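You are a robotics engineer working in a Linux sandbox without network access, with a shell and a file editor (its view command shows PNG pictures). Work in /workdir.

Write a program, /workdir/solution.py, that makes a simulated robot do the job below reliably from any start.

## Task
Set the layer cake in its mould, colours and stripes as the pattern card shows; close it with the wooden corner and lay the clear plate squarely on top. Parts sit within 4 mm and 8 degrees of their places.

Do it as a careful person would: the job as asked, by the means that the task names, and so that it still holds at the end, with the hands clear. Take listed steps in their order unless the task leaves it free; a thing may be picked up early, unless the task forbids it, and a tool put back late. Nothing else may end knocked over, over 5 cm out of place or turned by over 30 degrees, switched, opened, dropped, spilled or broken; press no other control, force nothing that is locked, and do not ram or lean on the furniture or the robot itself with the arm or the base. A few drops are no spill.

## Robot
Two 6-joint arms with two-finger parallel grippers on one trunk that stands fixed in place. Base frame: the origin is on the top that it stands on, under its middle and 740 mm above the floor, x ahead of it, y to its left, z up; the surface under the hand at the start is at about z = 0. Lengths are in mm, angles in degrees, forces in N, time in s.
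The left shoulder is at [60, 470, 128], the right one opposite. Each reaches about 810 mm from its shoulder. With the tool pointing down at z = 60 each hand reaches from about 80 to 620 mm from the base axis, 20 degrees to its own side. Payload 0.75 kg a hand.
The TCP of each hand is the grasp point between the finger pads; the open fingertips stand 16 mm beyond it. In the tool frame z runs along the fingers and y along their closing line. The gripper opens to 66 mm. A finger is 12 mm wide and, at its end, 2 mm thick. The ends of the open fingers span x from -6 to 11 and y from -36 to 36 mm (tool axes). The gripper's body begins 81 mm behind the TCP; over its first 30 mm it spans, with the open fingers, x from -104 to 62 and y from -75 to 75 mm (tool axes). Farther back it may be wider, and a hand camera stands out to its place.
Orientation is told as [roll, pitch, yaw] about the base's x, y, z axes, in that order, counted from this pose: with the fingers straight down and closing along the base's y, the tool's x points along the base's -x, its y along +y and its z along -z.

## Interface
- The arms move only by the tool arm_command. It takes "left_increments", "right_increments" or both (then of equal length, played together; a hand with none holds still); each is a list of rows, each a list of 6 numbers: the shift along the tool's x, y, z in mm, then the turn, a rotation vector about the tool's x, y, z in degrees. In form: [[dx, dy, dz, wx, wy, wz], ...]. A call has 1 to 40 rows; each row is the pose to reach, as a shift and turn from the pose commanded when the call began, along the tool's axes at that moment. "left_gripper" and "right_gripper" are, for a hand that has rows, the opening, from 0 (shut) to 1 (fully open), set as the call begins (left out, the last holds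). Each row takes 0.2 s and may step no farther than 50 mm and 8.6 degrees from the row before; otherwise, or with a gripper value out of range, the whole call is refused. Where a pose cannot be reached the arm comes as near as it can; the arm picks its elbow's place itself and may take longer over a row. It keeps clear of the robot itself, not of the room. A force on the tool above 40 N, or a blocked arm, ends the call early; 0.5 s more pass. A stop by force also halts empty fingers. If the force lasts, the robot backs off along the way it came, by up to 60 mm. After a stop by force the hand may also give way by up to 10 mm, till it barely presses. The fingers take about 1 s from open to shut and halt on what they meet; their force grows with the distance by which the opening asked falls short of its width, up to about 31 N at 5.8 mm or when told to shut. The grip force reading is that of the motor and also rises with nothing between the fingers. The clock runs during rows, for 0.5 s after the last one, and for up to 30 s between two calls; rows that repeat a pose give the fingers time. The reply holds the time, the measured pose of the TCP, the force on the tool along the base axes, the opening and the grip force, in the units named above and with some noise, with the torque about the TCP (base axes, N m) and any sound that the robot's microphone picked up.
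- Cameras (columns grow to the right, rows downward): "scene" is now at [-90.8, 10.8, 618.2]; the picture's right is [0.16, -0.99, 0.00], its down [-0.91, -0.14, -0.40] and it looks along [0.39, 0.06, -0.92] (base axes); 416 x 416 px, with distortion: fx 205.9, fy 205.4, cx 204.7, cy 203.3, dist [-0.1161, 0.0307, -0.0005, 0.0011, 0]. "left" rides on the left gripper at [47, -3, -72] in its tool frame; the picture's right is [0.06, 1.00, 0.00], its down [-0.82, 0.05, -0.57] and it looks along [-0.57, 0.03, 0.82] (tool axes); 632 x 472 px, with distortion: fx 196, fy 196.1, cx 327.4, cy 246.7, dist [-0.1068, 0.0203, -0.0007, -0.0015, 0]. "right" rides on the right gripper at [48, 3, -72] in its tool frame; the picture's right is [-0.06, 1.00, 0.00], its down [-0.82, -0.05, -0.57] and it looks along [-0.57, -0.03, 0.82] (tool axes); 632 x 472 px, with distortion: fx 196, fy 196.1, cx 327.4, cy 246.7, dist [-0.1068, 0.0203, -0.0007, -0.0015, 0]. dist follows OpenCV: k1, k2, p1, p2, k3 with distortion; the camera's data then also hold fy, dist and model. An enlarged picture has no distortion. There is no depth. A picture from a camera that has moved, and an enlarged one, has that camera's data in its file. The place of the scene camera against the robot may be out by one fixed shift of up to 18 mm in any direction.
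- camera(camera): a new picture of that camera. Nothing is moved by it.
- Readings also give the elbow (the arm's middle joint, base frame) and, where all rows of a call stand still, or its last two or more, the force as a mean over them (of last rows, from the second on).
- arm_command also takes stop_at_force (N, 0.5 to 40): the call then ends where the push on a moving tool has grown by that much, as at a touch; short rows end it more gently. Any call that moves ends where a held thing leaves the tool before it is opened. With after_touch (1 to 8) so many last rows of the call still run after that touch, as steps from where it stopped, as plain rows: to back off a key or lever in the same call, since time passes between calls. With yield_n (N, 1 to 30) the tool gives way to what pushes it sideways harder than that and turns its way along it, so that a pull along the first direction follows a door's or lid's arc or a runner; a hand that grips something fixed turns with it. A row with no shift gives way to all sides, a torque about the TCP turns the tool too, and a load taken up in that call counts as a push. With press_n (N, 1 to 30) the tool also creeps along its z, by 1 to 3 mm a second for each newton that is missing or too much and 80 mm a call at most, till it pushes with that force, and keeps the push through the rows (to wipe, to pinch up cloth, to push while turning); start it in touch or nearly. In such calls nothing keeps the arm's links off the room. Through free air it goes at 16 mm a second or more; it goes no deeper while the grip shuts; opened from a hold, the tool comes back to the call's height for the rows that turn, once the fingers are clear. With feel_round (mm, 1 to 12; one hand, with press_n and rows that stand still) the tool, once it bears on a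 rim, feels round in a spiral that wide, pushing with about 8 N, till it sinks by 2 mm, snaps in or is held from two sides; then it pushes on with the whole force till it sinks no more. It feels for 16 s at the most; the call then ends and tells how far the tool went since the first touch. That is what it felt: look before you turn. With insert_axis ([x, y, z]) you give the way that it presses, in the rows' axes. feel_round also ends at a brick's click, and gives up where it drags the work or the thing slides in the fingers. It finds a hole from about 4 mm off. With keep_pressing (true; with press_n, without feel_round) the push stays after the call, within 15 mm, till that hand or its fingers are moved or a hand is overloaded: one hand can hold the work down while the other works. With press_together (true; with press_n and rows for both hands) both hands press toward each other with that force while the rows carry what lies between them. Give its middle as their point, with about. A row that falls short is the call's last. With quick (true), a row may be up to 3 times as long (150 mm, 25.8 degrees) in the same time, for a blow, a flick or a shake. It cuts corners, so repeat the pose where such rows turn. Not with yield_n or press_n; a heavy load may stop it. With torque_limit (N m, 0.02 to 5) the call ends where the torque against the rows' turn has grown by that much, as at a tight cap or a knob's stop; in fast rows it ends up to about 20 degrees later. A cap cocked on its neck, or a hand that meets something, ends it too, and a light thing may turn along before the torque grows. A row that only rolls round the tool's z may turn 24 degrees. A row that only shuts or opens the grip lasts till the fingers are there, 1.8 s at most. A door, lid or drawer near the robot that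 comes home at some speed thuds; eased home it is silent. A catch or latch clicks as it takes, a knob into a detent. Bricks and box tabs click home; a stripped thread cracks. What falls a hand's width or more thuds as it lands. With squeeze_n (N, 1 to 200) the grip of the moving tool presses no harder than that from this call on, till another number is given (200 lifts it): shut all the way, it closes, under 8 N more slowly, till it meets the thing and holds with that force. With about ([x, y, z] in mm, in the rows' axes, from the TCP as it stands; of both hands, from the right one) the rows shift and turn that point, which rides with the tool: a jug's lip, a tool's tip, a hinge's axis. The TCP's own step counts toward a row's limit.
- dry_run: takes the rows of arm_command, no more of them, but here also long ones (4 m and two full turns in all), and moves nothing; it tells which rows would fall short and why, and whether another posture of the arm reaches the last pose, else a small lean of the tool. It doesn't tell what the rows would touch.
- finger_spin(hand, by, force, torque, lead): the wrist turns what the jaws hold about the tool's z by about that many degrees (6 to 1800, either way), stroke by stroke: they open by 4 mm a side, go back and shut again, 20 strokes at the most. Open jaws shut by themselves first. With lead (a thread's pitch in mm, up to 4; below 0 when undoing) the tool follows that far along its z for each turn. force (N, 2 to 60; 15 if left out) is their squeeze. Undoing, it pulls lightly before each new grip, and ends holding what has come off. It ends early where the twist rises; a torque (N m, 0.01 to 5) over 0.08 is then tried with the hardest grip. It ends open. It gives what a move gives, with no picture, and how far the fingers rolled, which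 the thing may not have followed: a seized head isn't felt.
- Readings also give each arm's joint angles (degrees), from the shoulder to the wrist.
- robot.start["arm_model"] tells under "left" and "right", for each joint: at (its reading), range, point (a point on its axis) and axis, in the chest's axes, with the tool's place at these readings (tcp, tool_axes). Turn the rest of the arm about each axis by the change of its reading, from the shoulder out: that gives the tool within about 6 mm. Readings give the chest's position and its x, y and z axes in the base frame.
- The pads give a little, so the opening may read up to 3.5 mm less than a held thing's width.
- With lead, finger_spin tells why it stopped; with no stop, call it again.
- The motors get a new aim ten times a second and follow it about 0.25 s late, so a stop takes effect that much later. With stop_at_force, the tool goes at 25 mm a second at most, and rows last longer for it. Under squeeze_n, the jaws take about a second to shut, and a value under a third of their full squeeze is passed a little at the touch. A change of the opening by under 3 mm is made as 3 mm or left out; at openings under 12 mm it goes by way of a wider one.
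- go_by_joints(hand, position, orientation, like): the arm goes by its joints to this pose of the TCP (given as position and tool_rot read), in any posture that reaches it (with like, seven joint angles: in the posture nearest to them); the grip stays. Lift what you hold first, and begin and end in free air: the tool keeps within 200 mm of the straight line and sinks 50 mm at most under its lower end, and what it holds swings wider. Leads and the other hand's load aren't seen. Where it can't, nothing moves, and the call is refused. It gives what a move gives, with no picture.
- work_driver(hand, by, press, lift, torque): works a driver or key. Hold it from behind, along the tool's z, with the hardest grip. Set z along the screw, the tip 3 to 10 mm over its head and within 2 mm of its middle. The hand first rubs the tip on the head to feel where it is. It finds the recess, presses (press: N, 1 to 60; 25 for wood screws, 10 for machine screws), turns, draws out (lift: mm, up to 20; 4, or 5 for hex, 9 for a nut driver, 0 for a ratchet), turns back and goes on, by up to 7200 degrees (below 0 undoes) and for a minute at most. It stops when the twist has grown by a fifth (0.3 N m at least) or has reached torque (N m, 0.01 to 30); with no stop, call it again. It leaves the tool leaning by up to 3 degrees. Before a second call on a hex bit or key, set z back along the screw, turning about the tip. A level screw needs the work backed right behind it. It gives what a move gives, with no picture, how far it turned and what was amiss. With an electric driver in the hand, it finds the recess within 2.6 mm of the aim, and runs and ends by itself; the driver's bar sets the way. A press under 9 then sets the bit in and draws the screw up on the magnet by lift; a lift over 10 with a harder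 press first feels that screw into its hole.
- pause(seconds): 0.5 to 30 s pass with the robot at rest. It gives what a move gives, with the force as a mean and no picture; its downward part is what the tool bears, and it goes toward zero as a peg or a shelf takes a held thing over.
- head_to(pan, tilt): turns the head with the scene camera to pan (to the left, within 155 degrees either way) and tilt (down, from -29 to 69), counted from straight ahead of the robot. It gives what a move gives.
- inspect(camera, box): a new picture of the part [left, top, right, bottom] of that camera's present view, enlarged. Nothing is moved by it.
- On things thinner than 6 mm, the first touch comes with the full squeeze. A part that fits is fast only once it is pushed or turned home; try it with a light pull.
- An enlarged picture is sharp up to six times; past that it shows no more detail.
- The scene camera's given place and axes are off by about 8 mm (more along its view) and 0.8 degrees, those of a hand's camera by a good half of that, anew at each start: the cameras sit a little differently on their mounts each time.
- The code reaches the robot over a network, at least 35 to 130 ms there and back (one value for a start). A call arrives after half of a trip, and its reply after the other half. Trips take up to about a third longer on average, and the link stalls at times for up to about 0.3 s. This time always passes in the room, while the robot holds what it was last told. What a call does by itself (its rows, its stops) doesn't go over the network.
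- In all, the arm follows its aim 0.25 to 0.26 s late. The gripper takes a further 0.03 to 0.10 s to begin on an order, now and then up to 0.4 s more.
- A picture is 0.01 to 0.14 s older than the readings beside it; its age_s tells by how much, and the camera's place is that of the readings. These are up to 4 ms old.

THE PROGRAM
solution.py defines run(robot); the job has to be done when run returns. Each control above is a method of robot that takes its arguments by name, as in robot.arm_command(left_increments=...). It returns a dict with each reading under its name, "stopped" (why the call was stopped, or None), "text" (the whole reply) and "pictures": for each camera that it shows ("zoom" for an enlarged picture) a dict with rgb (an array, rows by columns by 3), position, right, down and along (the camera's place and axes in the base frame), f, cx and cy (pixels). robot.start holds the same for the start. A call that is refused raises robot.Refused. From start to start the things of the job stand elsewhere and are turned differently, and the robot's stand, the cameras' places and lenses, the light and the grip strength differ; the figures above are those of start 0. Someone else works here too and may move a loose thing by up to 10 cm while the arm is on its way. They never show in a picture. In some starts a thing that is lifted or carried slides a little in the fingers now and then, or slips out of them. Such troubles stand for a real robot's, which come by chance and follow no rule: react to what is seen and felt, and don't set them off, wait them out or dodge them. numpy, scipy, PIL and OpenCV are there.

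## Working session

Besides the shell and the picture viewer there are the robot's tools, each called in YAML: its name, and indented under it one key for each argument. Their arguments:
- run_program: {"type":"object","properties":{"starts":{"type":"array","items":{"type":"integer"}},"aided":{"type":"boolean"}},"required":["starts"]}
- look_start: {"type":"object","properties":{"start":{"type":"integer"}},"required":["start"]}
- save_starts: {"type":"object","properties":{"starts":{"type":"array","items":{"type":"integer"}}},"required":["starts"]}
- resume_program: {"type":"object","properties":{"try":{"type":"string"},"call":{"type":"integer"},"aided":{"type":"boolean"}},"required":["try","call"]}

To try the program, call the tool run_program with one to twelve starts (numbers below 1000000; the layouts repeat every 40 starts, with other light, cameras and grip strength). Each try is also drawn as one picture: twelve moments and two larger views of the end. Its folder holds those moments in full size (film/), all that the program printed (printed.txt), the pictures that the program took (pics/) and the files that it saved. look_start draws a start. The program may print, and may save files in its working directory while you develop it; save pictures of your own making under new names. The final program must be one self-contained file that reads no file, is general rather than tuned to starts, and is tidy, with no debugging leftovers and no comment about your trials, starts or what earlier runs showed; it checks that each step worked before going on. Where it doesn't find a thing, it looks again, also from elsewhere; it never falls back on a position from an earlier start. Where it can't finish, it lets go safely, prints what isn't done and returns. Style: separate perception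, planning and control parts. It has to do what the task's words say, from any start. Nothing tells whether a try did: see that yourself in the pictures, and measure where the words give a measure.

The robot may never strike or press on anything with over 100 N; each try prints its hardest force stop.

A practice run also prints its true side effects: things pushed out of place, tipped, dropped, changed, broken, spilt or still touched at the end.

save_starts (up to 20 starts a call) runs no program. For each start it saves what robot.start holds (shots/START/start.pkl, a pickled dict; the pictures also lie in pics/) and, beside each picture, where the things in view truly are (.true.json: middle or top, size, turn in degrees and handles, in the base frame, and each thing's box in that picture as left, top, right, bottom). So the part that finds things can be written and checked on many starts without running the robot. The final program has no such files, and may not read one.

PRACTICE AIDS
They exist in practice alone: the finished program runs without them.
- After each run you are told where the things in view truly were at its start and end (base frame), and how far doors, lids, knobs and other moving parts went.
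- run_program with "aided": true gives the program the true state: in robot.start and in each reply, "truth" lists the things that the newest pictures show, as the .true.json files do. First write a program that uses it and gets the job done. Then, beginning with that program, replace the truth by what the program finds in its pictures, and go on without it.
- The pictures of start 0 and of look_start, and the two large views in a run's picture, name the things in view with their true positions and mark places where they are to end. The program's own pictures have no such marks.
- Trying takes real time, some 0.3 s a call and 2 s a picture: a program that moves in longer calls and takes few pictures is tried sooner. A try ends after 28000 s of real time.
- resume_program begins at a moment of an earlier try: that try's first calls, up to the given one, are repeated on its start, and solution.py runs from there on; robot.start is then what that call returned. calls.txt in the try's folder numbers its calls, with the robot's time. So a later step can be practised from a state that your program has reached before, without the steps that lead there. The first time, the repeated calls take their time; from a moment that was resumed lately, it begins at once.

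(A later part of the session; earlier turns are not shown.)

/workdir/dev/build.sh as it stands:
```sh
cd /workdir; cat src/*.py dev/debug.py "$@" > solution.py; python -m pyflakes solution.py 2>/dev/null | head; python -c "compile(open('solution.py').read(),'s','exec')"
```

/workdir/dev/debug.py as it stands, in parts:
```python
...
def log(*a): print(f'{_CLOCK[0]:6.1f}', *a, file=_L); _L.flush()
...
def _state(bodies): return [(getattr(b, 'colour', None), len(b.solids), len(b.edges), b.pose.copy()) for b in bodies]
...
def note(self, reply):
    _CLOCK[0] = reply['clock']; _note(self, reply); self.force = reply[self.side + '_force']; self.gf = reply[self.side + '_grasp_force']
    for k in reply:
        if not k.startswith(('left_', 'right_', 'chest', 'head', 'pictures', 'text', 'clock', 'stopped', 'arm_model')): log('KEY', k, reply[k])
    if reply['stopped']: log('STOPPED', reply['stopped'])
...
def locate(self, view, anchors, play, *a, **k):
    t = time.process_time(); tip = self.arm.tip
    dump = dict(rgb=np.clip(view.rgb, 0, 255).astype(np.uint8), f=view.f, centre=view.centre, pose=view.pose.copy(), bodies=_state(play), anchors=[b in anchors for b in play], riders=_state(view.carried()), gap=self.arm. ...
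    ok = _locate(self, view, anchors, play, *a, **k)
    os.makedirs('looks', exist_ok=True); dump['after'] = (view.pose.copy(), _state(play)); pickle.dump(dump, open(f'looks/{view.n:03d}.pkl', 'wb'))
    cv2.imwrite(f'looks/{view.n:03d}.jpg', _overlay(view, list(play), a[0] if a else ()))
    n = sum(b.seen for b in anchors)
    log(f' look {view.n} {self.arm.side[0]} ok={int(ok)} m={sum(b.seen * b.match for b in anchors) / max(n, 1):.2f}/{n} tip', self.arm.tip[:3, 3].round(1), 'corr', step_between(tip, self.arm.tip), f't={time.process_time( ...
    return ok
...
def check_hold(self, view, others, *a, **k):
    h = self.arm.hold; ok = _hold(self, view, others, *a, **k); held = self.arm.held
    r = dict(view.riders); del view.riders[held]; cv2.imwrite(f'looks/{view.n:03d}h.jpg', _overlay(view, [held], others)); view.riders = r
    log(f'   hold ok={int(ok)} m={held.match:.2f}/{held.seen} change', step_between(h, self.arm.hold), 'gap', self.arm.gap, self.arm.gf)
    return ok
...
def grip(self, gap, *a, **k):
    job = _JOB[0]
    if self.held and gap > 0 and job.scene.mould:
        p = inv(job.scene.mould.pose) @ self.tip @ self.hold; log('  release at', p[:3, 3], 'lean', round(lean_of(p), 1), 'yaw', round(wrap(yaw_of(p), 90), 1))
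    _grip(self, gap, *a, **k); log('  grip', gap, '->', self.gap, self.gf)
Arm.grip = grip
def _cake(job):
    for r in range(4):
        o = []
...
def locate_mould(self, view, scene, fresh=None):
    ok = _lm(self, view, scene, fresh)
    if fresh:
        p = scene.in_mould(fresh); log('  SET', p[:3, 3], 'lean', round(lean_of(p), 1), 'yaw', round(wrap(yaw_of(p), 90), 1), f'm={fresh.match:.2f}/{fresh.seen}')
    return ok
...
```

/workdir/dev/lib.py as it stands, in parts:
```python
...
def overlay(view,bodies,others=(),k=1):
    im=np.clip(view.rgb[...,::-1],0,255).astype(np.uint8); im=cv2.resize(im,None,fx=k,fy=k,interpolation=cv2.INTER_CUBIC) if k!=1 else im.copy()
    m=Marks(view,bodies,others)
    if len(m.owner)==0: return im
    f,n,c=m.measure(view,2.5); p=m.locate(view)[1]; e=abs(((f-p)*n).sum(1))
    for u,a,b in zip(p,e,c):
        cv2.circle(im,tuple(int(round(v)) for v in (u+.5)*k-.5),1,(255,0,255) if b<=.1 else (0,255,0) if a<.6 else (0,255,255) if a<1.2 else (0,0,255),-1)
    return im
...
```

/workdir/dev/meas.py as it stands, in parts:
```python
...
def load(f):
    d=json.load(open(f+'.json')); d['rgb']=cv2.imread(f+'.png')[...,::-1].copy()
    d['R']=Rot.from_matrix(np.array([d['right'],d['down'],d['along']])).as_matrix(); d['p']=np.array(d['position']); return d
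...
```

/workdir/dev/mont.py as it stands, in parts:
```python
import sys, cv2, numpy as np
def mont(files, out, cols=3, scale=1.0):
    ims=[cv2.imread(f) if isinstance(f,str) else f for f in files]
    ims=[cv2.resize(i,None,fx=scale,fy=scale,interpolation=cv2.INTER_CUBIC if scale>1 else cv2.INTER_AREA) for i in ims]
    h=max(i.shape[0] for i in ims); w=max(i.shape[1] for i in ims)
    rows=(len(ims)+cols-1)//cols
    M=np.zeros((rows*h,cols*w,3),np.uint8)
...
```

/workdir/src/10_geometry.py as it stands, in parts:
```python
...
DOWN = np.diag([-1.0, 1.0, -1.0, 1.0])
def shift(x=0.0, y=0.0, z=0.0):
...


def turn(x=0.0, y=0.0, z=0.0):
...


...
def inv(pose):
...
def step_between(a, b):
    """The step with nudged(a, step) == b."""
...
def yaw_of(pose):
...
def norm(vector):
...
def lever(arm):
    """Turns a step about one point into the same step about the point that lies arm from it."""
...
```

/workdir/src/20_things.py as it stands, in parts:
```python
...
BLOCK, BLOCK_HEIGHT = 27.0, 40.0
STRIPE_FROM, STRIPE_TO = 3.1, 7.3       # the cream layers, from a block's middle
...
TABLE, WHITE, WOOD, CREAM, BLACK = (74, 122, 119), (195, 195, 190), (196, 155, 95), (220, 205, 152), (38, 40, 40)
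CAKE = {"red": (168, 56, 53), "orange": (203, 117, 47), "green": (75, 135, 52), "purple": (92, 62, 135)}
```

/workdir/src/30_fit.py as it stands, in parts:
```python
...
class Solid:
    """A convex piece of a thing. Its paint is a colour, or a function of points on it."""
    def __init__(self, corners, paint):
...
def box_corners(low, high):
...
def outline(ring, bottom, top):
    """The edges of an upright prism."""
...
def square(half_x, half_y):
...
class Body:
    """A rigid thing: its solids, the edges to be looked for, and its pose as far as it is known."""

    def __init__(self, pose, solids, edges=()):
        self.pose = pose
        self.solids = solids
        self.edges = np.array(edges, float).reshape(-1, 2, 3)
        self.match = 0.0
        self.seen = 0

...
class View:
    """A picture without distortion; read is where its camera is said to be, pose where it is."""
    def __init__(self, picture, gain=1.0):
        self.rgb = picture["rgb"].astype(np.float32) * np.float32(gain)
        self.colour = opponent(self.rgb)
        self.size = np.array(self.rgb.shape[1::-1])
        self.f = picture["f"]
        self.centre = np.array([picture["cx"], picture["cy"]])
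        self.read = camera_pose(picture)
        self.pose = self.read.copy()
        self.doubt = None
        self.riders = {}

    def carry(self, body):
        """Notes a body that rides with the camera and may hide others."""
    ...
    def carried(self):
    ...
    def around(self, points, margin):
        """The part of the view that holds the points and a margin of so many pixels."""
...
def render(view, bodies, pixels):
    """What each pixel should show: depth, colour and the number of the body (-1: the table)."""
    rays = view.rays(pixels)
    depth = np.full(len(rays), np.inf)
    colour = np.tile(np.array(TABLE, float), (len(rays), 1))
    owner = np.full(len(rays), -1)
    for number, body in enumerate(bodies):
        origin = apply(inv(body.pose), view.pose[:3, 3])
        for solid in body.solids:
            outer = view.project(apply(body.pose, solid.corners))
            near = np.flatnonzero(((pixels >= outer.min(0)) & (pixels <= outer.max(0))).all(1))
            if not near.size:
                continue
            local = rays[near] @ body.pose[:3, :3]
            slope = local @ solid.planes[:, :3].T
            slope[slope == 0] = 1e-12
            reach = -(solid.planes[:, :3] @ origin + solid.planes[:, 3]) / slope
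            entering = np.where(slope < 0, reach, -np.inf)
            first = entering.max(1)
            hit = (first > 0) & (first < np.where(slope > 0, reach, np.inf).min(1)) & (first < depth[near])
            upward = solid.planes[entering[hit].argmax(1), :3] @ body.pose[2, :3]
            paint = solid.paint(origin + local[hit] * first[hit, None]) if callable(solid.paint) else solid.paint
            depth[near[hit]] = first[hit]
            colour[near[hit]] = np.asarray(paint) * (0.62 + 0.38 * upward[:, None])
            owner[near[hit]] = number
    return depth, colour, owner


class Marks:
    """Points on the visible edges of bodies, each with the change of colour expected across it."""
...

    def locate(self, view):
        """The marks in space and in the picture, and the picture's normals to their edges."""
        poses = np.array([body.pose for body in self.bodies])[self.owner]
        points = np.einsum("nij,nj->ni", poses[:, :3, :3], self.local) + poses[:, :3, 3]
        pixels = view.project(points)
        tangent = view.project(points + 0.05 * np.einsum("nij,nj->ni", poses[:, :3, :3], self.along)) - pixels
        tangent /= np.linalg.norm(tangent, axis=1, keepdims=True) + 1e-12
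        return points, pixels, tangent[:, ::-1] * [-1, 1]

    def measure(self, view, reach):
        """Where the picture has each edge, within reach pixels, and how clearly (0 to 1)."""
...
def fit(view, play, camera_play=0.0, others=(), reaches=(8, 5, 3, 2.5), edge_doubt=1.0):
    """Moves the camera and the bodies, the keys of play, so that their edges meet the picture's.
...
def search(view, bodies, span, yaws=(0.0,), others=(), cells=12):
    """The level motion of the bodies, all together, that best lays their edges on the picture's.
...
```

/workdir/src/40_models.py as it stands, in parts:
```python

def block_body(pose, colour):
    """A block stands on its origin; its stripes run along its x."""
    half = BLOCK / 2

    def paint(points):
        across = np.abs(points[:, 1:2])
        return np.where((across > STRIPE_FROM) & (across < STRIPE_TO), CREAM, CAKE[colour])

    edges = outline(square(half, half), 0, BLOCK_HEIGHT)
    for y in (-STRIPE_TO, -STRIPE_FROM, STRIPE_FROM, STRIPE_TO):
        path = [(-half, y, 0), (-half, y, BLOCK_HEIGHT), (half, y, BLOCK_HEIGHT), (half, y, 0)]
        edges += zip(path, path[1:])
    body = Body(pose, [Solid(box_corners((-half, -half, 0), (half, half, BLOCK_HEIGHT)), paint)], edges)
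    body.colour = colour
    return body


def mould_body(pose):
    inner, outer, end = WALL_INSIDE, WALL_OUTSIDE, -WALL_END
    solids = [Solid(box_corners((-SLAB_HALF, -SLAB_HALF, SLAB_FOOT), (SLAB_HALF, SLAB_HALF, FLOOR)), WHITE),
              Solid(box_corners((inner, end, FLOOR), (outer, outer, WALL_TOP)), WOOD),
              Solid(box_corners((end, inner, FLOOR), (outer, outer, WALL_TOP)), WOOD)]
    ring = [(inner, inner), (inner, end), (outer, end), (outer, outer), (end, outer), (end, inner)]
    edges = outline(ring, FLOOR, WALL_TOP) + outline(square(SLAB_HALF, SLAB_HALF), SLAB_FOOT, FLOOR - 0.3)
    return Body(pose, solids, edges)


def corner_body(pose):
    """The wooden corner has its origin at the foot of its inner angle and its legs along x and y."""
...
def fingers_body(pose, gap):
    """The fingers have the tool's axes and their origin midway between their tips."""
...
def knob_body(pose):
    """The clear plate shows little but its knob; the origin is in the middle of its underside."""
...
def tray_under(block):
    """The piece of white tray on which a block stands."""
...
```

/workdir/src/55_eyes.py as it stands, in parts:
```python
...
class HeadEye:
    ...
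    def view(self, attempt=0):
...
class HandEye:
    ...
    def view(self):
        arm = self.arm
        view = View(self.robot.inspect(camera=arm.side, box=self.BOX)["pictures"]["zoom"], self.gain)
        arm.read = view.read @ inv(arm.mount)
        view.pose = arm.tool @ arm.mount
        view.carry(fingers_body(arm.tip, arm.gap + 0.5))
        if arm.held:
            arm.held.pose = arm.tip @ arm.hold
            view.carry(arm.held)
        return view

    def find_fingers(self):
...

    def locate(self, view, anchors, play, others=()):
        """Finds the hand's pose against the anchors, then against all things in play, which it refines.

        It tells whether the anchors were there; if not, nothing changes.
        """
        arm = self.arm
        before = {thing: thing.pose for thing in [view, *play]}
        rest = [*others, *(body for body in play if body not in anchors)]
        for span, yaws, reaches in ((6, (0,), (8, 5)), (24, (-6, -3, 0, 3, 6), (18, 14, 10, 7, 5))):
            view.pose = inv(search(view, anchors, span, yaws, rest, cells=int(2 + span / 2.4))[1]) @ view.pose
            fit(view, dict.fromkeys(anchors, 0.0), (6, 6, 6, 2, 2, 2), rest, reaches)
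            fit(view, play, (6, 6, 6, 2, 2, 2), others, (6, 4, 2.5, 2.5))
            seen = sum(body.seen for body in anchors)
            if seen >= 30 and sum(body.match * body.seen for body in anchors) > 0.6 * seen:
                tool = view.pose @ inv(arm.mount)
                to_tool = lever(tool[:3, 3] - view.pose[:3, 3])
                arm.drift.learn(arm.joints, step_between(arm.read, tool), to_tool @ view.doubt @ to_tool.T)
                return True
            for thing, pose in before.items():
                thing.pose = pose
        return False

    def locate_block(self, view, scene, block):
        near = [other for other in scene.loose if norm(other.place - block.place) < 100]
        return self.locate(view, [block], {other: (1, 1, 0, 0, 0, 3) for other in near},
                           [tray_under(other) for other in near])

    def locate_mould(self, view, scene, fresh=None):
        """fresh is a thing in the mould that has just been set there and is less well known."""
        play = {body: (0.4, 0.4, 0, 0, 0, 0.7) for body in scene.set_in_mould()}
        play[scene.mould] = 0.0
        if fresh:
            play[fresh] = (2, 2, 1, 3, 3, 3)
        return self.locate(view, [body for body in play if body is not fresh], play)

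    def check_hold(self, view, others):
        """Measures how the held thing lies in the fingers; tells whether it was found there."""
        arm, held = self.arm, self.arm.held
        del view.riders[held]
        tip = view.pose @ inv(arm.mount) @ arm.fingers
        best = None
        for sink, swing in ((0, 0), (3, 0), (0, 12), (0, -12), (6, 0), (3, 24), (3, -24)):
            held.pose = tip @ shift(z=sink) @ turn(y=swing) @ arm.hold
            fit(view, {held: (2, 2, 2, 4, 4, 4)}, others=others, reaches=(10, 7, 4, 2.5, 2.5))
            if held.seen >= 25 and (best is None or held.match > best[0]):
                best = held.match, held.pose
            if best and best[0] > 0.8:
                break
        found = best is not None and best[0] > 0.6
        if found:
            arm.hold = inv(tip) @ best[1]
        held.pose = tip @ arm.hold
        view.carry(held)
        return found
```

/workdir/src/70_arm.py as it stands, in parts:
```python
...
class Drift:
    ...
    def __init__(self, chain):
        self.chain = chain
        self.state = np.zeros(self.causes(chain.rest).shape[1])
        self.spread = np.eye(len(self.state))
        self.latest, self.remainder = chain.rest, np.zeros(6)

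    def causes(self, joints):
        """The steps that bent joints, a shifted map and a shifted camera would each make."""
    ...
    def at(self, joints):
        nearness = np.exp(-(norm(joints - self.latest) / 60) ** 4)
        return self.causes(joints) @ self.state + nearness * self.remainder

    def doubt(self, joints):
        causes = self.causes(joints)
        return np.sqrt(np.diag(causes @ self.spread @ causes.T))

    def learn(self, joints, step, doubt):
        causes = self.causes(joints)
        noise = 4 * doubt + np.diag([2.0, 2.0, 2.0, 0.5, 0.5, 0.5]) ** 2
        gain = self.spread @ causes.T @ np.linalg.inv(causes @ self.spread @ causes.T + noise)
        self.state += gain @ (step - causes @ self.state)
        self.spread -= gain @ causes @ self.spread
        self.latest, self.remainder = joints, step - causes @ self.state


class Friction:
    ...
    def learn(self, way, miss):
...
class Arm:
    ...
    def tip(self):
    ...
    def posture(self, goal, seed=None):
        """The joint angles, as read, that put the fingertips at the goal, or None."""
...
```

```bash
cd /workdir && cut -c1-150 runs/012_start7/log.txt; cut -c1-150 runs/012_start9/log.txt | tail -32
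```

```text
   6.6 KEY left joints allow a turn about the tool's z of [170.0, -170.0]
   7.6 KEY left joints allow a turn about the tool's z of [170.0, -170.0]
   7.6   grip 60 -> 60.1 0.1
  13.7 KEY right joints allow a turn about the tool's z of [170.0, -170.0]
  14.4 KEY right joints allow a turn about the tool's z of [170.0, -170.0]
  14.4   grip 60 -> 60.1 0.1
  14.4 PLAN (0, 0) left purple [260. 433.   7.] pickyaw -3 (90, 0.0, 0) 0.3 t=0.5
  20.8 KEY left joints allow a turn about the tool's z of [180.0, -170.0]
  20.8  look 3 l ok=1 m=0.99/93 tip [263.6 449.9 122. ] corr [ 3.83 15.72  5.85  0.03 -0.49 -2.27] t=0.2
  22.6 KEY left joints allow a turn about the tool's z of [180.0, -160.0]
  22.6  look 4 l ok=1 m=0.99/141 tip [257.4 434.   59.1] corr [-1.82  0.04  0.4   0.21 -0.1   0.06] t=0.1
  23.7 KEY left joints allow a turn about the tool's z of [180.0, -160.0]
  23.7  look 5 l ok=1 m=0.92/169 tip [258.1 434.4  39. ] corr [-0.25  0.42 -0.44  0.1  -0.07  0.02] t=0.1
  24.9 KEY left joints allow a turn about the tool's z of [180.0, -160.0]
  25.8 KEY left joints allow a turn about the tool's z of [180.0, -160.0]
  28.4 KEY left joints allow a turn about the tool's z of [180.0, -160.0]
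  28.4   grip 0 -> 24.2 2.2
  30.1 KEY left joints allow a turn about the tool's z of [180.0, -160.0]
  38.8 KEY left joints allow a turn about the tool's z of [330.0, -10.0]
  40.7 KEY left joints allow a turn about the tool's z of [330.0, -10.0]
  40.7  look 6 l ok=1 m=0.96/211 tip [204.7 118.7 112.5] corr [-10.7    4.27  -2.02   0.27   0.9   -0.04] t=0.3
  40.7    hold ok=1 m=0.43/107 change [-2.28 -0.44  8.98 -0.09  1.88 -0.11] gap 24.2 3.1
  42.3 KEY left joints allow a turn about the tool's z of [330.0, -10.0]
  42.3  look 7 l ok=1 m=0.96/171 tip [214.3 110.  109.2] corr [-0.01  0.38 -0.44 -0.1   0.07 -0.03] t=0.1
  42.3    hold ok=1 m=0.58/117 change [-0.31 -0.08  1.21  0.09 -0.56  0.1 ] gap 24.2 2.7
  44.4 KEY left joints allow a turn about the tool's z of [330.0, -10.0]
  44.4  look 8 l ok=1 m=0.98/124 tip [215.6 109.1  71. ] corr [-0.57 -0.26  0.37  0.36 -0.22  0.06] t=0.1
  44.4    hold ok=1 m=0.70/101 change [-0.04 -0.16  0.25  0.26 -0.01  0.15] gap 24.2 2.7
  45.7 KEY left joints allow a turn about the tool's z of [330.0, -10.0]
  45.7  look 9 l ok=1 m=0.97/117 tip [218.2 112.5  67.1] corr [-0.03  0.2  -0.15  0.09  0.03  0.  ] t=0.1
  45.7    hold ok=1 m=0.70/101 change [ 0.54  0.07 -1.28 -0.08  2.56 -0.07] gap 24.2 2.7
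  47.0 KEY left joints allow a turn about the tool's z of [330.0, -10.0]
  48.0 KEY left joints allow a turn about the tool's z of [330.0, -10.0]
  48.9 KEY left joints allow a turn about the tool's z of [330.0, -10.0]
  49.9 KEY left joints allow a turn about the tool's z of [330.0, -10.0]
  50.9 KEY left joints allow a turn about the tool's z of [330.0, -10.0]
  51.8 KEY left joints allow a turn about the tool's z of [330.0, -10.0]
  52.8 KEY left joints allow a turn about the tool's z of [330.0, -10.0]
  53.8 KEY left joints allow a turn about the tool's z of [330.0, -10.0]
  54.7 KEY left joints allow a turn about the tool's z of [330.0, -10.0]
  55.7 KEY left joints allow a turn about the tool's z of [330.0, -10.0]
  55.7  look 10 l ok=1 m=0.97/117 tip [218.1 112.   66.3] corr [-0.01 -0.89  0.72  0.31  0.05  0.14] t=0.1
  55.7    hold ok=1 m=0.59/118 change [-0.41 -0.1   0.92  0.14 -2.03  0.16] gap 24.2 2.9
  55.7   release at [41.1  41.67 27.26] lean 2.2 yaw -0.2
  57.5 KEY left joints allow a turn about the tool's z of [330.0, -10.0]
  57.5   grip 31.5 -> 31.3 0.0
  59.0 KEY left joints allow a turn about the tool's z of [330.0, -10.0]
  59.9 KEY left joints allow a turn about the tool's z of [330.0, -10.0]
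  59.9  look 11 l ok=1 m=0.95/281 tip [219.  115.3 112.9] corr [ 0.72  0.86 -0.96 -0.74  0.1  -0.14] t=0.1
  59.9   SET [40.97 39.38 25.46] lean 0.3 yaw -0.1 m=0.98/114
  61.0 KEY left joints allow a turn about the tool's z of [330.0, -10.0]
  61.0 PLAN (0, 1) right green [ 270. -277.    7.] pickyaw -1 (90, 0.0, -14) 2.3 t=0.6
  70.2 KEY left joints allow a turn about the tool's z of [210.0, -140.0]
  73.2 KEY left joints allow a turn about the tool's z of [180.0, -170.0]
  78.8 KEY right joints allow a turn about the tool's z of [110.0, -230.0]
  78.8  look 12 r ok=1 m=1.00/88 tip [ 262.6 -258.9  113.4] corr [-7.17 18.46 -0.04  1.87  0.76 -1.94] t=0.2
  80.4 KEY right joints allow a turn about the tool's z of [110.0, -230.0]
  80.4  look 13 r ok=1 m=0.89/158 tip [ 279.2 -306.7   59.3] corr [  8.58 -28.77  -0.9    0.13   0.06  -2.09] t=0.3
  82.1 KEY right joints allow a turn about the tool's z of [110.0, -230.0]
  82.1  look 14 r ok=0 m=0.44/160 tip [ 270.8 -277.8   43.3] corr [0. 0. 0. 0. 0. 0.] t=0.4
  82.1 TROUBLE the green block isn't where it was
  82.1    cake ( -1.4, -3.0, -0.1)
  82.1 left fingers [ 8.46 -5.77 20.36] learnt [-0.09 -0.03  0.05  0.01  0.06 -0.14 -0.02  0.   -0.11 -0.    0.03 -0.06]
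  82.1 right fingers [ 1.64 -6.15 13.29] learnt [-0.05  0.02 -0.03  0.04  0.1  -0.08 -0.   -0.07 -0.02  0.    0.03 -0.01]
  93.4 KEY left joints allow a turn about the tool's z of [150.0, -190.0]
  93.4  look 19 l ok=1 m=0.78/366 tip [304.3  -3.3  57.6] corr [ 0.29 -0.28  0.26 -0.05 -0.04  0.  ] t=0.1
  93.4    hold ok=1 m=0.63/91 change [-0.38 -0.01 -0.88 -0.27 -1.19 -0.01] gap 23.8 4.0
  93.4   release at [42.18 14.48 28.5 ] lean 1.2 yaw -0.0
  94.9 KEY left joints allow a turn about the tool's z of [150.0, -190.0]
  94.9   grip 31.5 -> 31.6 0.1
  96.3 KEY left joints allow a turn about the tool's z of [150.0, -190.0]
  97.2 KEY left joints allow a turn about the tool's z of [150.0, -190.0]
  97.2  look 20 l ok=1 m=0.95/527 tip [304.4   2.3  93.5] corr [-0.17  0.2  -1.17 -0.12  0.23 -0.02] t=0.1
  97.2   SET [42.29 15.79 25.5 ] lean 0.8 yaw -0.3 m=1.00/96
  98.5 KEY left joints allow a turn about the tool's z of [150.0, -190.0]
  98.5 PLAN (0, 2) right orange [ 324. -341.    7.] pickyaw -64 (90, 0.0, 0) 0.7 t=0.4
 106.4 KEY left joints allow a turn about the tool's z of [170.0, -170.0]
 112.1 KEY right joints allow a turn about the tool's z of [80.0, -260.0]
 112.1  look 21 r ok=1 m=1.00/98 tip [ 333.1 -345.6  117.5] corr [ 9.49 -4.38  2.94 -0.18  1.68  0.41] t=0.2
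 113.8 KEY right joints allow a turn about the tool's z of [80.0, -260.0]
 113.8  look 22 r ok=1 m=0.97/145 tip [ 324.  -341.7   59.5] corr [-0.41  0.13 -0.06 -0.2  -0.11 -0.04] t=0.1
 115.0 KEY right joints allow a turn about the tool's z of [80.0, -260.0]
 115.0  look 23 r ok=1 m=0.88/167 tip [ 324.3 -341.2   40.1] corr [-0.12 -0.58 -0.13  0.05 -0.01 -0.01] t=0.1
 116.2 KEY right joints allow a turn about the tool's z of [80.0, -260.0]
 117.2 KEY right joints allow a turn about the tool's z of [80.0, -260.0]
 120.1 KEY right joints allow a turn about the tool's z of [80.0, -260.0]
 120.1   grip 0 -> 23.2 4.4
 121.8 KEY right joints allow a turn about the tool's z of [80.0, -260.0]
 128.7 KEY right joints allow a turn about the tool's z of [190.0, -150.0]
 130.2 KEY right joints allow a turn about the tool's z of [200.0, -140.0]
 130.2  look 24 r ok=1 m=0.94/233 tip [307.4 -40.3 113.4] corr [ 5.7  -2.81  0.21  0.02  0.63 -0.02] t=0.2
 130.2    hold ok=0 m=0.30/109 change [0. 0. 0. 0. 0. 0.] gap 23.5 3.8
 130.2 TROUBLE what was carried isn't in the fingers
 130.2    cake ( -4.2,  0.1,  0.0) ( -0.1,  0.8, -0.3)
 130.2 left fingers [-3.96 -0.25 14.2 ] learnt [ 0.06 -0.37  0.04  0.05  0.17  0.07  0.04  0.16 -0.2   0.05 -0.12 -0.08]
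 130.2 right fingers [ 2.47  0.69 17.66] learnt [ 0.    0.02  0.02  0.09  0.01  0.   -0.08  0.   -0.05  0.01 -0.01 -0.05]
```

```bash
cd /workdir && sed -i "s/if not k.startswith(('left_', 'right_', 'chest'/if not k.startswith(('left_', 'right_', 'left joints', 'right joints', 'chest'/" dev/debug.py && grep -v KEY runs/012_start9/log.txt | head -32 | cut -c1-130; L=runs/012_start7/looks; M=runs/012_start9/looks; python dev/mont.py view/a.png 3 .8 $L/005.jpg $L/006h.jpg $L/010h.jpg $L/011.jpg $M/019h.jpg $M/024h.jpg
```

```text
   9.9   grip 60 -> 60.0 0.0
  15.5   grip 60 -> 60.0 0.0
  15.5 PLAN (0, 0) left purple [321. 275.   7.] pickyaw -5 (0, 0.0, 0) 0.0 t=0.7
  25.1  look 3 l ok=1 m=0.97/86 tip [321.8 278.3 113.4] corr [ 1.53  1.88 -0.62 -0.99  3.09  1.44] t=0.1
  26.6  look 4 l ok=1 m=0.99/128 tip [322.  277.3  59. ] corr [ 0.15  0.41 -0.64  0.05 -0.03  0.01] t=0.2
  27.9  look 5 l ok=1 m=1.00/147 tip [320.6 276.6  40.3] corr [-0.1   0.08  0.17 -0.06 -0.04 -0.01] t=0.2
  31.6   grip 0 -> 24.9 2.2
  37.6  look 6 l ok=1 m=0.95/309 tip [298.4  14.3 110.9] corr [ 2.53 -0.51 -1.78 -0.02 -0.19  0.17] t=0.1
  37.6    hold ok=1 m=0.19/114 change [-0.17  1.07  0.22  0.09  0.41 -0.27] gap 24.9 1.3
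  38.9  look 7 l ok=1 m=0.94/250 tip [297.2  14.4  99.4] corr [ 0.24 -0.04 -0.15  0.07  0.23  0.08] t=0.1
  38.9    hold ok=1 m=0.20/120 change [-0.07  0.02  0.02 -0.05 -0.11 -0.03] gap 24.9 1.6
  41.1  look 8 l ok=1 m=0.93/182 tip [296.2  14.7  59.9] corr [-1.06 -0.37  1.52  0.06 -0.86 -0.34] t=0.1
  41.1    hold ok=1 m=0.20/123 change [-0.08 -0.02  0.27 -0.01  0.12 -0.02] gap 24.9 2.5
  42.5  look 9 l ok=1 m=0.93/173 tip [298.9  17.6  55.9] corr [-0.13 -0.58  0.34 -0.05 -0.29 -0.1 ] t=0.1
  42.5    hold ok=1 m=0.80/127 change [-4.35 -1.1   2.78  0.85 -3.44  0.24] gap 24.9 2.7
  53.3  look 10 l ok=1 m=0.91/176 tip [297.6  20.4  59.6] corr [-0.15  0.17  0.22  0.07  0.12  0.04] t=0.1
  53.3    hold ok=1 m=0.74/101 change [ 4.22  1.07 -2.55 -0.31  3.44  0.01] gap 24.1 3.3
  53.3   release at [38.3  43.08 31.48] lean 3.5 yaw -0.1
  54.8   grip 31.5 -> 31.3 0.1
  57.1  look 11 l ok=1 m=0.95/327 tip [295.5  17.8 106.1] corr [ 1.26  0.69 -1.51 -0.09  0.68  0.23] t=0.1
  57.1   SET [38.71 42.34 25.77] lean 0.5 yaw -0.2 m=0.99/105
  58.3 PLAN (0, 1) left green [334. 337.   7.] pickyaw -7 (270, 0.0, 0) 0.3 t=0.4
  63.6  look 12 l ok=1 m=0.97/94 tip [333.5 338.4 114. ] corr [ 0.77  0.02 -0.28 -0.35  0.11 -0.11] t=0.1
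  64.9  look 13 l ok=1 m=0.98/130 tip [335.2 338.3  57.3] corr [-0.17 -0.23  0.58  0.09  0.05  0.09] t=0.1
  66.1  look 14 l ok=1 m=0.98/153 tip [335.1 337.7  38.2] corr [-0.06  0.27 -0.39  0.13 -0.06  0.  ] t=0.1
  71.2   grip 0 -> 23.5 3.1
  78.4  look 15 l ok=1 m=0.95/390 tip [308.6  -2.4 114.6] corr [ 8.92  7.82 -0.72 -0.29 -0.3  -0.05] t=0.3
  78.4    hold ok=1 m=0.15/107 change [-0.59 -0.73  0.59  0.28  0.57 -0.18] gap 23.5 3.9
  79.9  look 16 l ok=1 m=0.97/363 tip [297.9  -9.4 104.5] corr [-0.01 -0.02  0.26  0.07 -0.02 -0.03] t=0.1
  79.9    hold ok=1 m=0.51/112 change [ 0.    0.02  0.01 -0.03  0.02  0.01] gap 23.5 3.8
  82.0  look 17 l ok=1 m=0.86/373 tip [302.7  -7.1  62.1] corr [ 0.03 -0.01  0.12  0.1  -0.19  0.02] t=0.1
  82.0    hold ok=1 m=0.19/106 change [-1.36  0.27  1.07 -0.08 -0.95  0.15] gap 23.5 3.5
```

View /workdir/view/a.png

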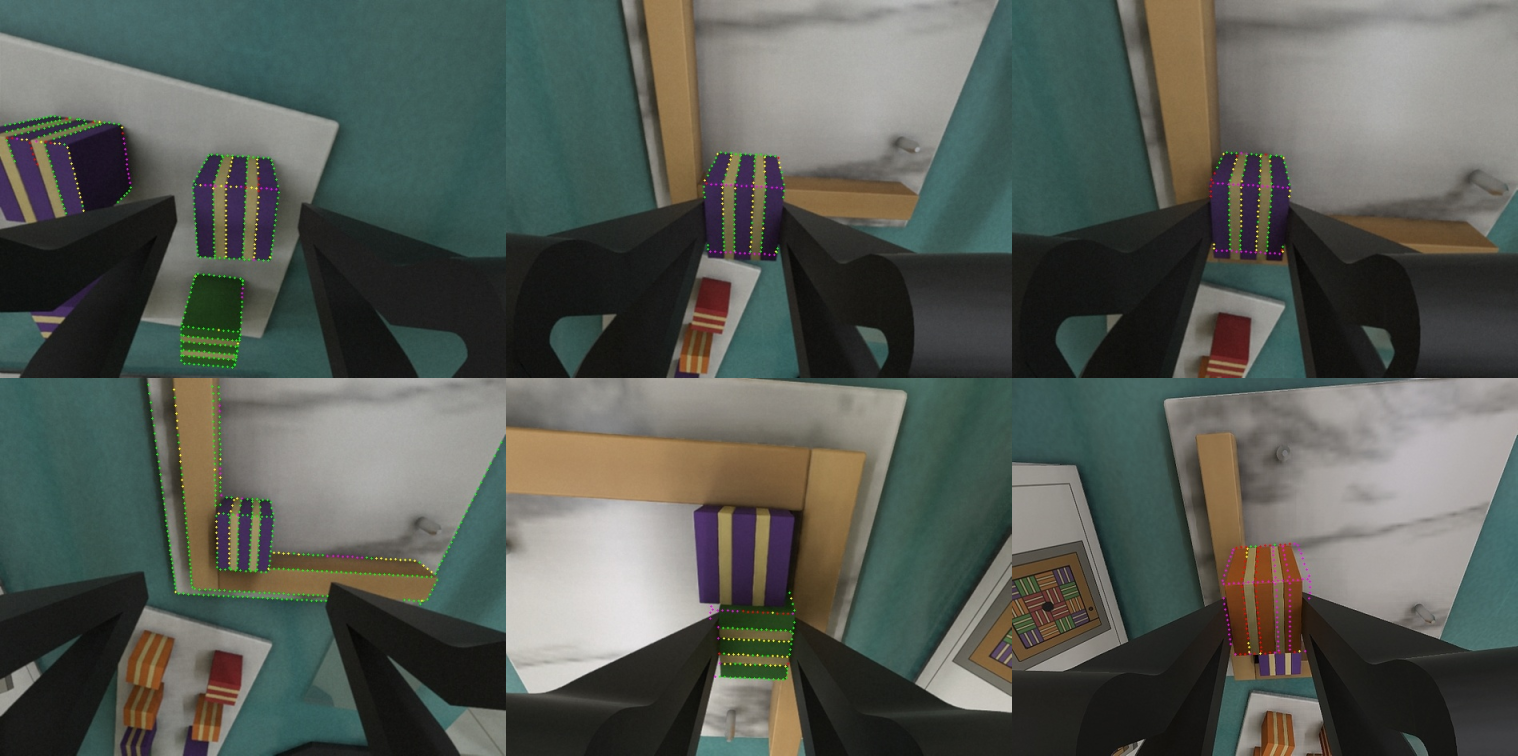

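```bash
cd /workdir && python - <<'E'
s=open('src/40_models.py').read()
a=s.index('def block_body'); b=s.index('def mould_body')
s=s[:a]+'''def block_body(pose, colour, stretch=(1, 1, 1)):
    """A block stands on its origin; its stripes run along its x. A grip changes its shape by stretch."""
    half = BLOCK / 2

    def paint(points):
        across = np.abs(points[:, 1:2]) / stretch[1]
        return np.where((across > STRIPE_FROM) & (across < STRIPE_TO), CREAM, CAKE[colour])

    def stretched(points):
        return (np.array(points) - (0, 0, BLOCK_HEIGHT / 2)) * stretch + (0, 0, BLOCK_HEIGHT / 2)

    edges = outline(square(half, half), 0, BLOCK_HEIGHT)
    for y in (-STRIPE_TO, -STRIPE_FROM, STRIPE_FROM, STRIPE_TO):
        path = [(-half, y, 0), (-half, y, BLOCK_HEIGHT), (half, y, BLOCK_HEIGHT), (half, y, 0)]
        edges += zip(path, path[1:])
    corners = box_corners((-half, -half, 0), (half, half, BLOCK_HEIGHT))
    body = Body(pose, [Solid(stretched(corners), paint)], stretched(edges))
    body.colour = colour
    return body


'''+s[b:]
open('src/40_models.py','w').write(s)
E
cat >> dev/lib.py <<'E'
def mkbody(st,gap=27):
    colour,ns,ne,pose=st[:4]
    if colour: return block_body(pose.copy(),colour)
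    if ns==4 and ne==8: return fingers_body(pose.copy(),gap+.5)
    if ne==72: return knob_body(pose.copy())
    if ne==18: return corner_body(pose.copy())
    return mould_body(pose.copy())
def load_look(path,after=True):
    d=pickle.load(open(path,'rb')); P=d['pose']
    v=View(dict(rgb=d['rgb'],f=d['f'],cx=d['centre'][0],cy=d['centre'][1],position=P[:3,3],right=P[:3,0],down=P[:3,1],along=P[:3,2]))
    R=[mkbody(s,d['gap']) for s in d['riders']]
    for r in R: v.carry(r)
    if after: v.pose=d['after'][0].copy(); v.carried()
    B=[mkbody(s) for s in (d['after'][1] if after else d['bodies'])]
    return v,B,R,d
E
cat > dev/t3.py <<'E'
exec(open('/workdir/dev/lib.py').read())
from scipy.optimize import minimize
ims=[]
for f in ['012_start7/looks/006','012_start7/looks/010','012_start9/looks/006','012_start9/looks/010','012_start9/looks/015','012_start9/looks/024']:
    v,B,R,d=load_look(f'runs/{f}.pkl'); fing,held=R; del v.riders[held]
    rel=inv(fing.pose)@held.pose; ax=int(abs(rel[1,1])>.7)
    start=fing.pose@shift(z=29)@inv(DOWN)@turn(z=round(yaw_of(DOWN@rel)/90)*90)
    res=[]
    for w in np.arange(22.5,27.1,.5):
      for o in (1,1.03,1.06):
        st=[o,o,o]; st[ax]=w/27; b=block_body(start.copy(),held.colour,st); fit(v,{b:(2,2,2,4,4,4)},others=B,reaches=(12,10,7,4,2.5,2.5))
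        m=Marks(v,[b],B); fo,n,c=m.measure(v,2.5); e=((fo-m.locate(v)[1])*n).sum(1); res.append((np.mean(np.where(c>.1,np.minimum(e*e,1.5),1.5)),w,o,b))
    res.sort(key=lambda r:r[0]); b=res[0][3]
    print(f,d['gap'],ax,[(round(r[0],2),float(r[1]),r[2]) for r in res[:3]],round(b.match,2),step_between(inv(fing.pose)@start,inv(fing.pose)@b.pose))
    ims.append(overlay(v.around(b.corners(),25),[b],B,k=2))
mont(ims,'view/a.png',6,1)
E
python dev/t3.py | sed 's/np.float64//g'
```

```text
012_start7/looks/006 24.2 1 [((0.38), 25.0, 1.03), ((0.39), 24.5, 1), ((0.4), 25.5, 1.03)] 0.88 [-1.15  0.01  2.91 -0.1  -0.45 -0.04]
012_start7/looks/010 24.2 1 [((0.43), 24.5, 1), ((0.44), 24.0, 1), ((0.44), 25.0, 1.03)] 0.84 [-0.01  0.04  0.45 -0.08  0.17 -0.08]
012_start9/looks/006 24.9 0 [((0.32), 26.0, 1.03), ((0.32), 26.5, 1.06), ((0.32), 25.0, 1)] 0.89 [-3.33 -0.11  1.59  0.35  0.35 -0.23]
012_start9/looks/010 24.1 0 [((0.35), 24.5, 1), ((0.37), 25.5, 1.03), ((0.37), 25.0, 1.03)] 0.87 [-1.7  -0.37 -1.35  0.72  0.23 -0.14]
012_start9/looks/015 23.5 0 [((0.44), 24.0, 1), ((0.46), 24.5, 1.03), ((0.47), 25.5, 1.06)] 0.85 [-1.71 -0.15 -0.14  0.29  0.51 -0.11]
012_start9/looks/024 23.5 1 [((0.63), 23.5, 1), ((0.65), 24.5, 1), ((0.65), 24.0, 1)] 0.78 [ 0.09 -0.19 -0.03  0.29  0.16  0.83]
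```

View /workdir/view/a.png

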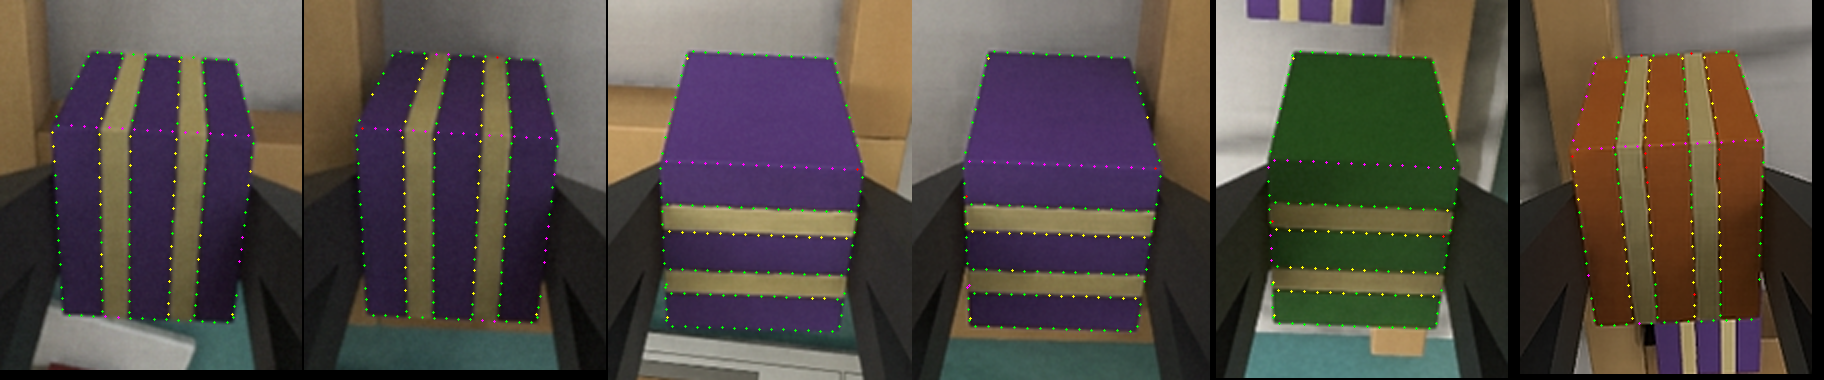

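```bash
cd /workdir && python - <<'E'
s=open('src/40_models.py').read()
s=s.replace('''def mould_body''','''def as_gripped(thing, hold, gap):
    """How a thing looks that lies in the fingers as hold tells: cake is squashed between them."""
    if not thing.colour:
        return thing
    squash = min(1.0, (gap + 0.3) / BLOCK)
    return block_body(thing.pose, thing.colour, np.where(np.abs(hold[1, :3]) > 0.7, squash, 1.0))


def mould_body''',1)
s=s.replace('''    body = Body(pose, [Solid(stretched(corners), paint)], stretched(edges))
    body.colour = colour
    return body
''','''    return Body(pose, [Solid(stretched(corners), paint)], stretched(edges), colour)
''')
open('src/40_models.py','w').write(s)
s=open('src/30_fit.py').read()
s=s.replace('''    def __init__(self, pose, solids, edges=()):
        self.pose = pose
''','''    def __init__(self, pose, solids, edges=(), colour=None):
        self.pose = pose
        self.colour = colour
''')
s=s.replace('''    for number, body in enumerate(bodies):
        body.seen = int((marks.owner == number).sum())
        body.match = float(met[marks.owner == number].mean()) if body.seen else 0.0
''','''    boldness = np.minimum(np.linalg.norm(marks.change, axis=1) / 45, 1) ** 2
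    for number, body in enumerate(bodies):
        body.seen = float(boldness[marks.owner == number].sum())
        body.match = float((met * boldness)[marks.owner == number].sum() / max(body.seen, 1))
''')
open('src/30_fit.py','w').write(s)
s=open('src/55_eyes.py').read()
s=s.replace('''            arm.held.pose = arm.tip @ arm.hold
            view.carry(arm.held)
''','''            arm.held.pose = arm.tip @ arm.hold
            view.held = as_gripped(arm.held, arm.hold, arm.gap)
            view.carry(view.held)
''')
a=s.index('    def locate(self'); b=s.index('    def locate_mould')
s=s[:a]+'''    def locate(self, view, anchors, play, others=()):
        """Finds the hand's pose against the anchors, then against all things in play, which it refines.

        It tells whether the anchors were where they can be; if not, nothing changes.
        """
        arm = self.arm
        before = {thing: thing.pose for thing in [view, *play]}
        rest = [*others, *(body for body in play if body not in anchors)]
        tries = [(6, (0,), (8, 5), 8)]
        if not arm.drift.is_fresh(arm.joints):
            tries.append((28, (-6, -3, 0, 3, 6), (18, 14, 10, 7, 5), 40))
        for span, yaws, reaches, limit in tries:
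            view.pose = inv(search(view, anchors, span, yaws, rest, cells=int(2 + span / 2.4))[1]) @ view.pose
            fit(view, dict.fromkeys(anchors, 0.0), (6, 6, 6, 2, 2, 2), rest, reaches)
            fit(view, play, (6, 6, 6, 2, 2, 2), others, (6, 4, 2.5, 2.5))
            tool = view.pose @ inv(arm.mount)
            seen, met = sum(body.seen for body in anchors), sum(body.seen * body.match for body in anchors)
            if seen >= 25 and met > 0.6 * seen and norm((tool - arm.tool)[:3, 3]) < limit:
                to_tool = lever(tool[:3, 3] - view.pose[:3, 3])
                arm.drift.learn(arm.joints, step_between(arm.read, tool), to_tool @ view.doubt @ to_tool.T)
                return True
            for thing, pose in before.items():
                thing.pose = pose
        return False

    def locate_block(self, view, scene, block):
        near = [other for other in scene.loose if norm(other.place - block.place) < 100]
        play = {other: (1, 1, 0, 0, 0, 4) for other in near}
        return self.locate(view, near, play, [tray_under(other) for other in near]) and block.match > 0.6

'''+s[b:]
s=s.replace("arm, held = self.arm, self.arm.held","arm, held = self.arm, view.held")
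open('src/55_eyes.py','w').write(s)
s=open('src/30_fit.py').read()
s=s.replace("        self.doubt = None\n        self.riders = {}","        self.doubt = self.held = None\n        self.riders = {}")
open('src/30_fit.py','w').write(s)
s=open('src/70_arm.py').read()
s=s.replace('''        self.latest, self.remainder = chain.rest, np.zeros(6)
''','''        self.latest, self.remainder = np.full(6, 1000.0), np.zeros(6)
''')
s=s.replace("/ 60) ** 4)","/ 45) ** 4)")
a=s.index('    def doubt(self'); b=s.index('    def learn(self, joints')
s=s[:a]+'''    def is_fresh(self, joints):
        """Whether the latest picture was taken near this posture."""
        return norm(joints - self.latest) < 25

'''+s[b:]
s=s.replace('''        gain = self.spread @ causes.T @ np.linalg.inv(causes @ self.spread @ causes.T + noise)
        self.state += gain @ (step - causes @ self.state)
        self.spread -= gain @ causes @ self.spread
''','''        weight = np.linalg.inv(causes @ self.spread @ causes.T + noise)
        surprise = step - causes @ self.state
        gain = self.spread @ causes.T @ weight / max(1.0, surprise @ weight @ surprise / 30)
        self.state += gain @ surprise
        self.spread -= gain @ causes @ self.spread
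''')
open('src/70_arm.py','w').write(s)
s=open('dev/debug.py').read()
s=s.replace("held = self.arm.held\n","held = view.held\n").replace("/{n} tip","/{n:.0f} tip").replace("{held.seen}","{held.seen:.0f}").replace("{fresh.seen}","{fresh.seen:.0f}")
s=s.replace("log('  grip', gap, '->', self.gap, self.gf)","""log('  grip', gap, '->', self.gap, self.gf)
    if gap == 0 and job.scene.loose:
        e = job.eyes[self]; v = e.view(); near = [b for b in job.scene.loose if norm(b.place - self.tip[:3, 3]) < 110]
        pickle.dump(dict(rgb=np.clip(v.rgb, 0, 255).astype(np.uint8), f=v.f, centre=v.centre, pose=v.pose.copy(), bodies=_state(near), riders=_state(v.carried()), gap=self.gap, after=(v.pose.copy(), _state(near))), open(f'looks/{v.n:03d}g.pkl', 'wb'))""")
open('dev/debug.py','w').write(s)
E
sh dev/build.sh
```

```text
(no output)
```

run_program:
  starts: [8,9]

```text
start 8: the program ran to its end; ended at 22 s after 17 calls; force stops 0; side effects: none; picture: runs/013_start8/film.png
truly, at the start (base frame, mm): cake mould middle [223.0, 44.0, 26.0], turned -86.0 degrees; striped cake block middle [260.0, 373.0, 27.0], turned -3.0 degrees; striped cake block middle [302.0, -352.0, 27.0], turned -80.0 degrees; striped cake block middle [306.0, 239.0, 27.0], turned -101.0 degrees; striped cake block middle [269.0, 435.0, 27.0], turned 1.0 degrees; striped cake block middle [316.0, 301.0, 27.0], turned -95.0 degrees; striped cake block middle [227.0, -232.0, 27.0], turned -89.0 degrees; striped cake block middle [241.0, 249.0, 27.0], turned -5.0 degrees; striped cake block middle [293.0, -227.0, 27.0], turned 13.0 degrees; striped cake block middle [288.0, -164.0, 27.0], turned -92.0 degrees; striped cake block middle [236.0, -357.0, 27.0], turned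 -92.0 degrees; striped cake block middle [222.0, -169.0, 27.0], turned 1.0 degrees; striped cake block middle [297.0, -289.0, 27.0], turned -86.0 degrees; striped cake block middle [325.0, 363.0, 27.0], turned -91.0 degrees; striped cake block middle [250.0, 311.0, 27.0], turned -90.0 degrees; striped cake block middle [334.0, 426.0, 27.0], turned -94.0 degrees
truly, at the end (base frame, mm): cake mould middle [223.0, 44.0, 26.0], turned -86.0 degrees; striped cake block middle [260.0, 373.0, 27.0], turned -3.0 degrees; striped cake block middle [302.0, -352.0, 27.0], turned -80.0 degrees; striped cake block middle [306.0, 239.0, 27.0], turned -101.0 degrees; striped cake block middle [269.0, 435.0, 27.0], turned 1.0 degrees; striped cake block middle [316.0, 301.0, 27.0], turned -95.0 degrees; striped cake block middle [227.0, -232.0, 27.0], turned -89.0 degrees; striped cake block middle [241.0, 249.0, 27.0], turned -5.0 degrees; striped cake block middle [293.0, -227.0, 27.0], turned 13.0 degrees; striped cake block middle [288.0, -164.0, 27.0], turned -92.0 degrees; striped cake block middle [236.0, -357.0, 27.0], turned -92.0 degrees; striped cake block middle [222.0, -169.0, 27.0], turned 1.0 degrees; striped cake block middle [297.0, -289.0, 27.0], turned -86.0 degrees; striped cake block middle [325.0, 363.0, 27.0], turned -91.0 degrees; striped cake block middle [250.0, 311.0, 27.0], turned -90.0 degrees; striped cake block middle [334.0, 426.0, 27.0], turned -94.0 degrees
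Not done: the purple block isn't where it was.

start 9: the program ran to its end; ended at 32 s after 25 calls; force stops 0; side effects: lapis block12 is still touched; picture: runs/013_start9/film.png
truly, at the start (base frame, mm): cake mould middle [251.0, -21.0, 26.0], turned -87.0 degrees; striped cake block middle [245.0, 291.0, 27.0], turned -6.0 degrees; striped cake block middle [340.0, -395.0, 27.0], turned -59.0 degrees; striped cake block middle [284.0, 154.0, 27.0], turned -104.0 degrees; striped cake block middle [258.0, 353.0, 27.0], turned -2.0 degrees; striped cake block middle [297.0, 216.0, 27.0], turned -99.0 degrees; striped cake block middle [226.0, -310.0, 27.0], turned -68.0 degrees; striped cake block middle [219.0, 168.0, 27.0], turned -8.0 degrees; striped cake block middle [286.0, -281.0, 27.0], turned 35.0 degrees; striped cake block middle [258.0, -224.0, 27.0], turned -70.0 degrees; striped cake block middle [281.0, -423.0, 27.0], turned -70.0 degrees; striped cake block middle [199.0, -253.0, 27.0], turned 22.0 degrees; striped cake block middle [313.0, -338.0, 27.0], turned -65.0 degrees; striped cake block middle [310.0, 278.0, 27.0], turned -94.0 degrees; striped cake block middle [232.0, 229.0, 27.0], turned -93.0 degrees; striped cake block middle [323.0, 339.0, 27.0], turned -97.0 degrees
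truly, at the end (base frame, mm): cake mould middle [251.0, -21.0, 26.0], turned -87.0 degrees; striped cake block middle [245.0, 291.0, 27.0], turned -6.0 degrees; striped cake block middle [340.0, -395.0, 27.0], turned -59.0 degrees; striped cake block middle [284.0, 154.0, 27.0], turned -104.0 degrees; striped cake block middle [258.0, 353.0, 27.0], turned -2.0 degrees; striped cake block middle [297.0, 216.0, 27.0], turned -99.0 degrees; striped cake block middle [226.0, -310.0, 27.0], turned -68.0 degrees; striped cake block middle [219.0, 168.0, 27.0], turned -8.0 degrees; striped cake block middle [286.0, -281.0, 27.0], turned 35.0 degrees; striped cake block middle [258.0, -224.0, 27.0], turned -70.0 degrees; striped cake block middle [281.0, -423.0, 27.0], turned -70.0 degrees; striped cake block middle [199.0, -253.0, 27.0], turned 22.0 degrees; striped cake block middle [313.0, -338.0, 27.0], turned -65.0 degrees; striped cake block middle [310.0, 277.0, 27.0], turned -94.0 degrees; striped cake block middle [232.0, 229.0, 27.0], turned -93.0 degrees; striped cake block middle [323.0, 339.0, 27.0], turned -97.0 degrees
Not done: the purple block wasn't gripped.
```

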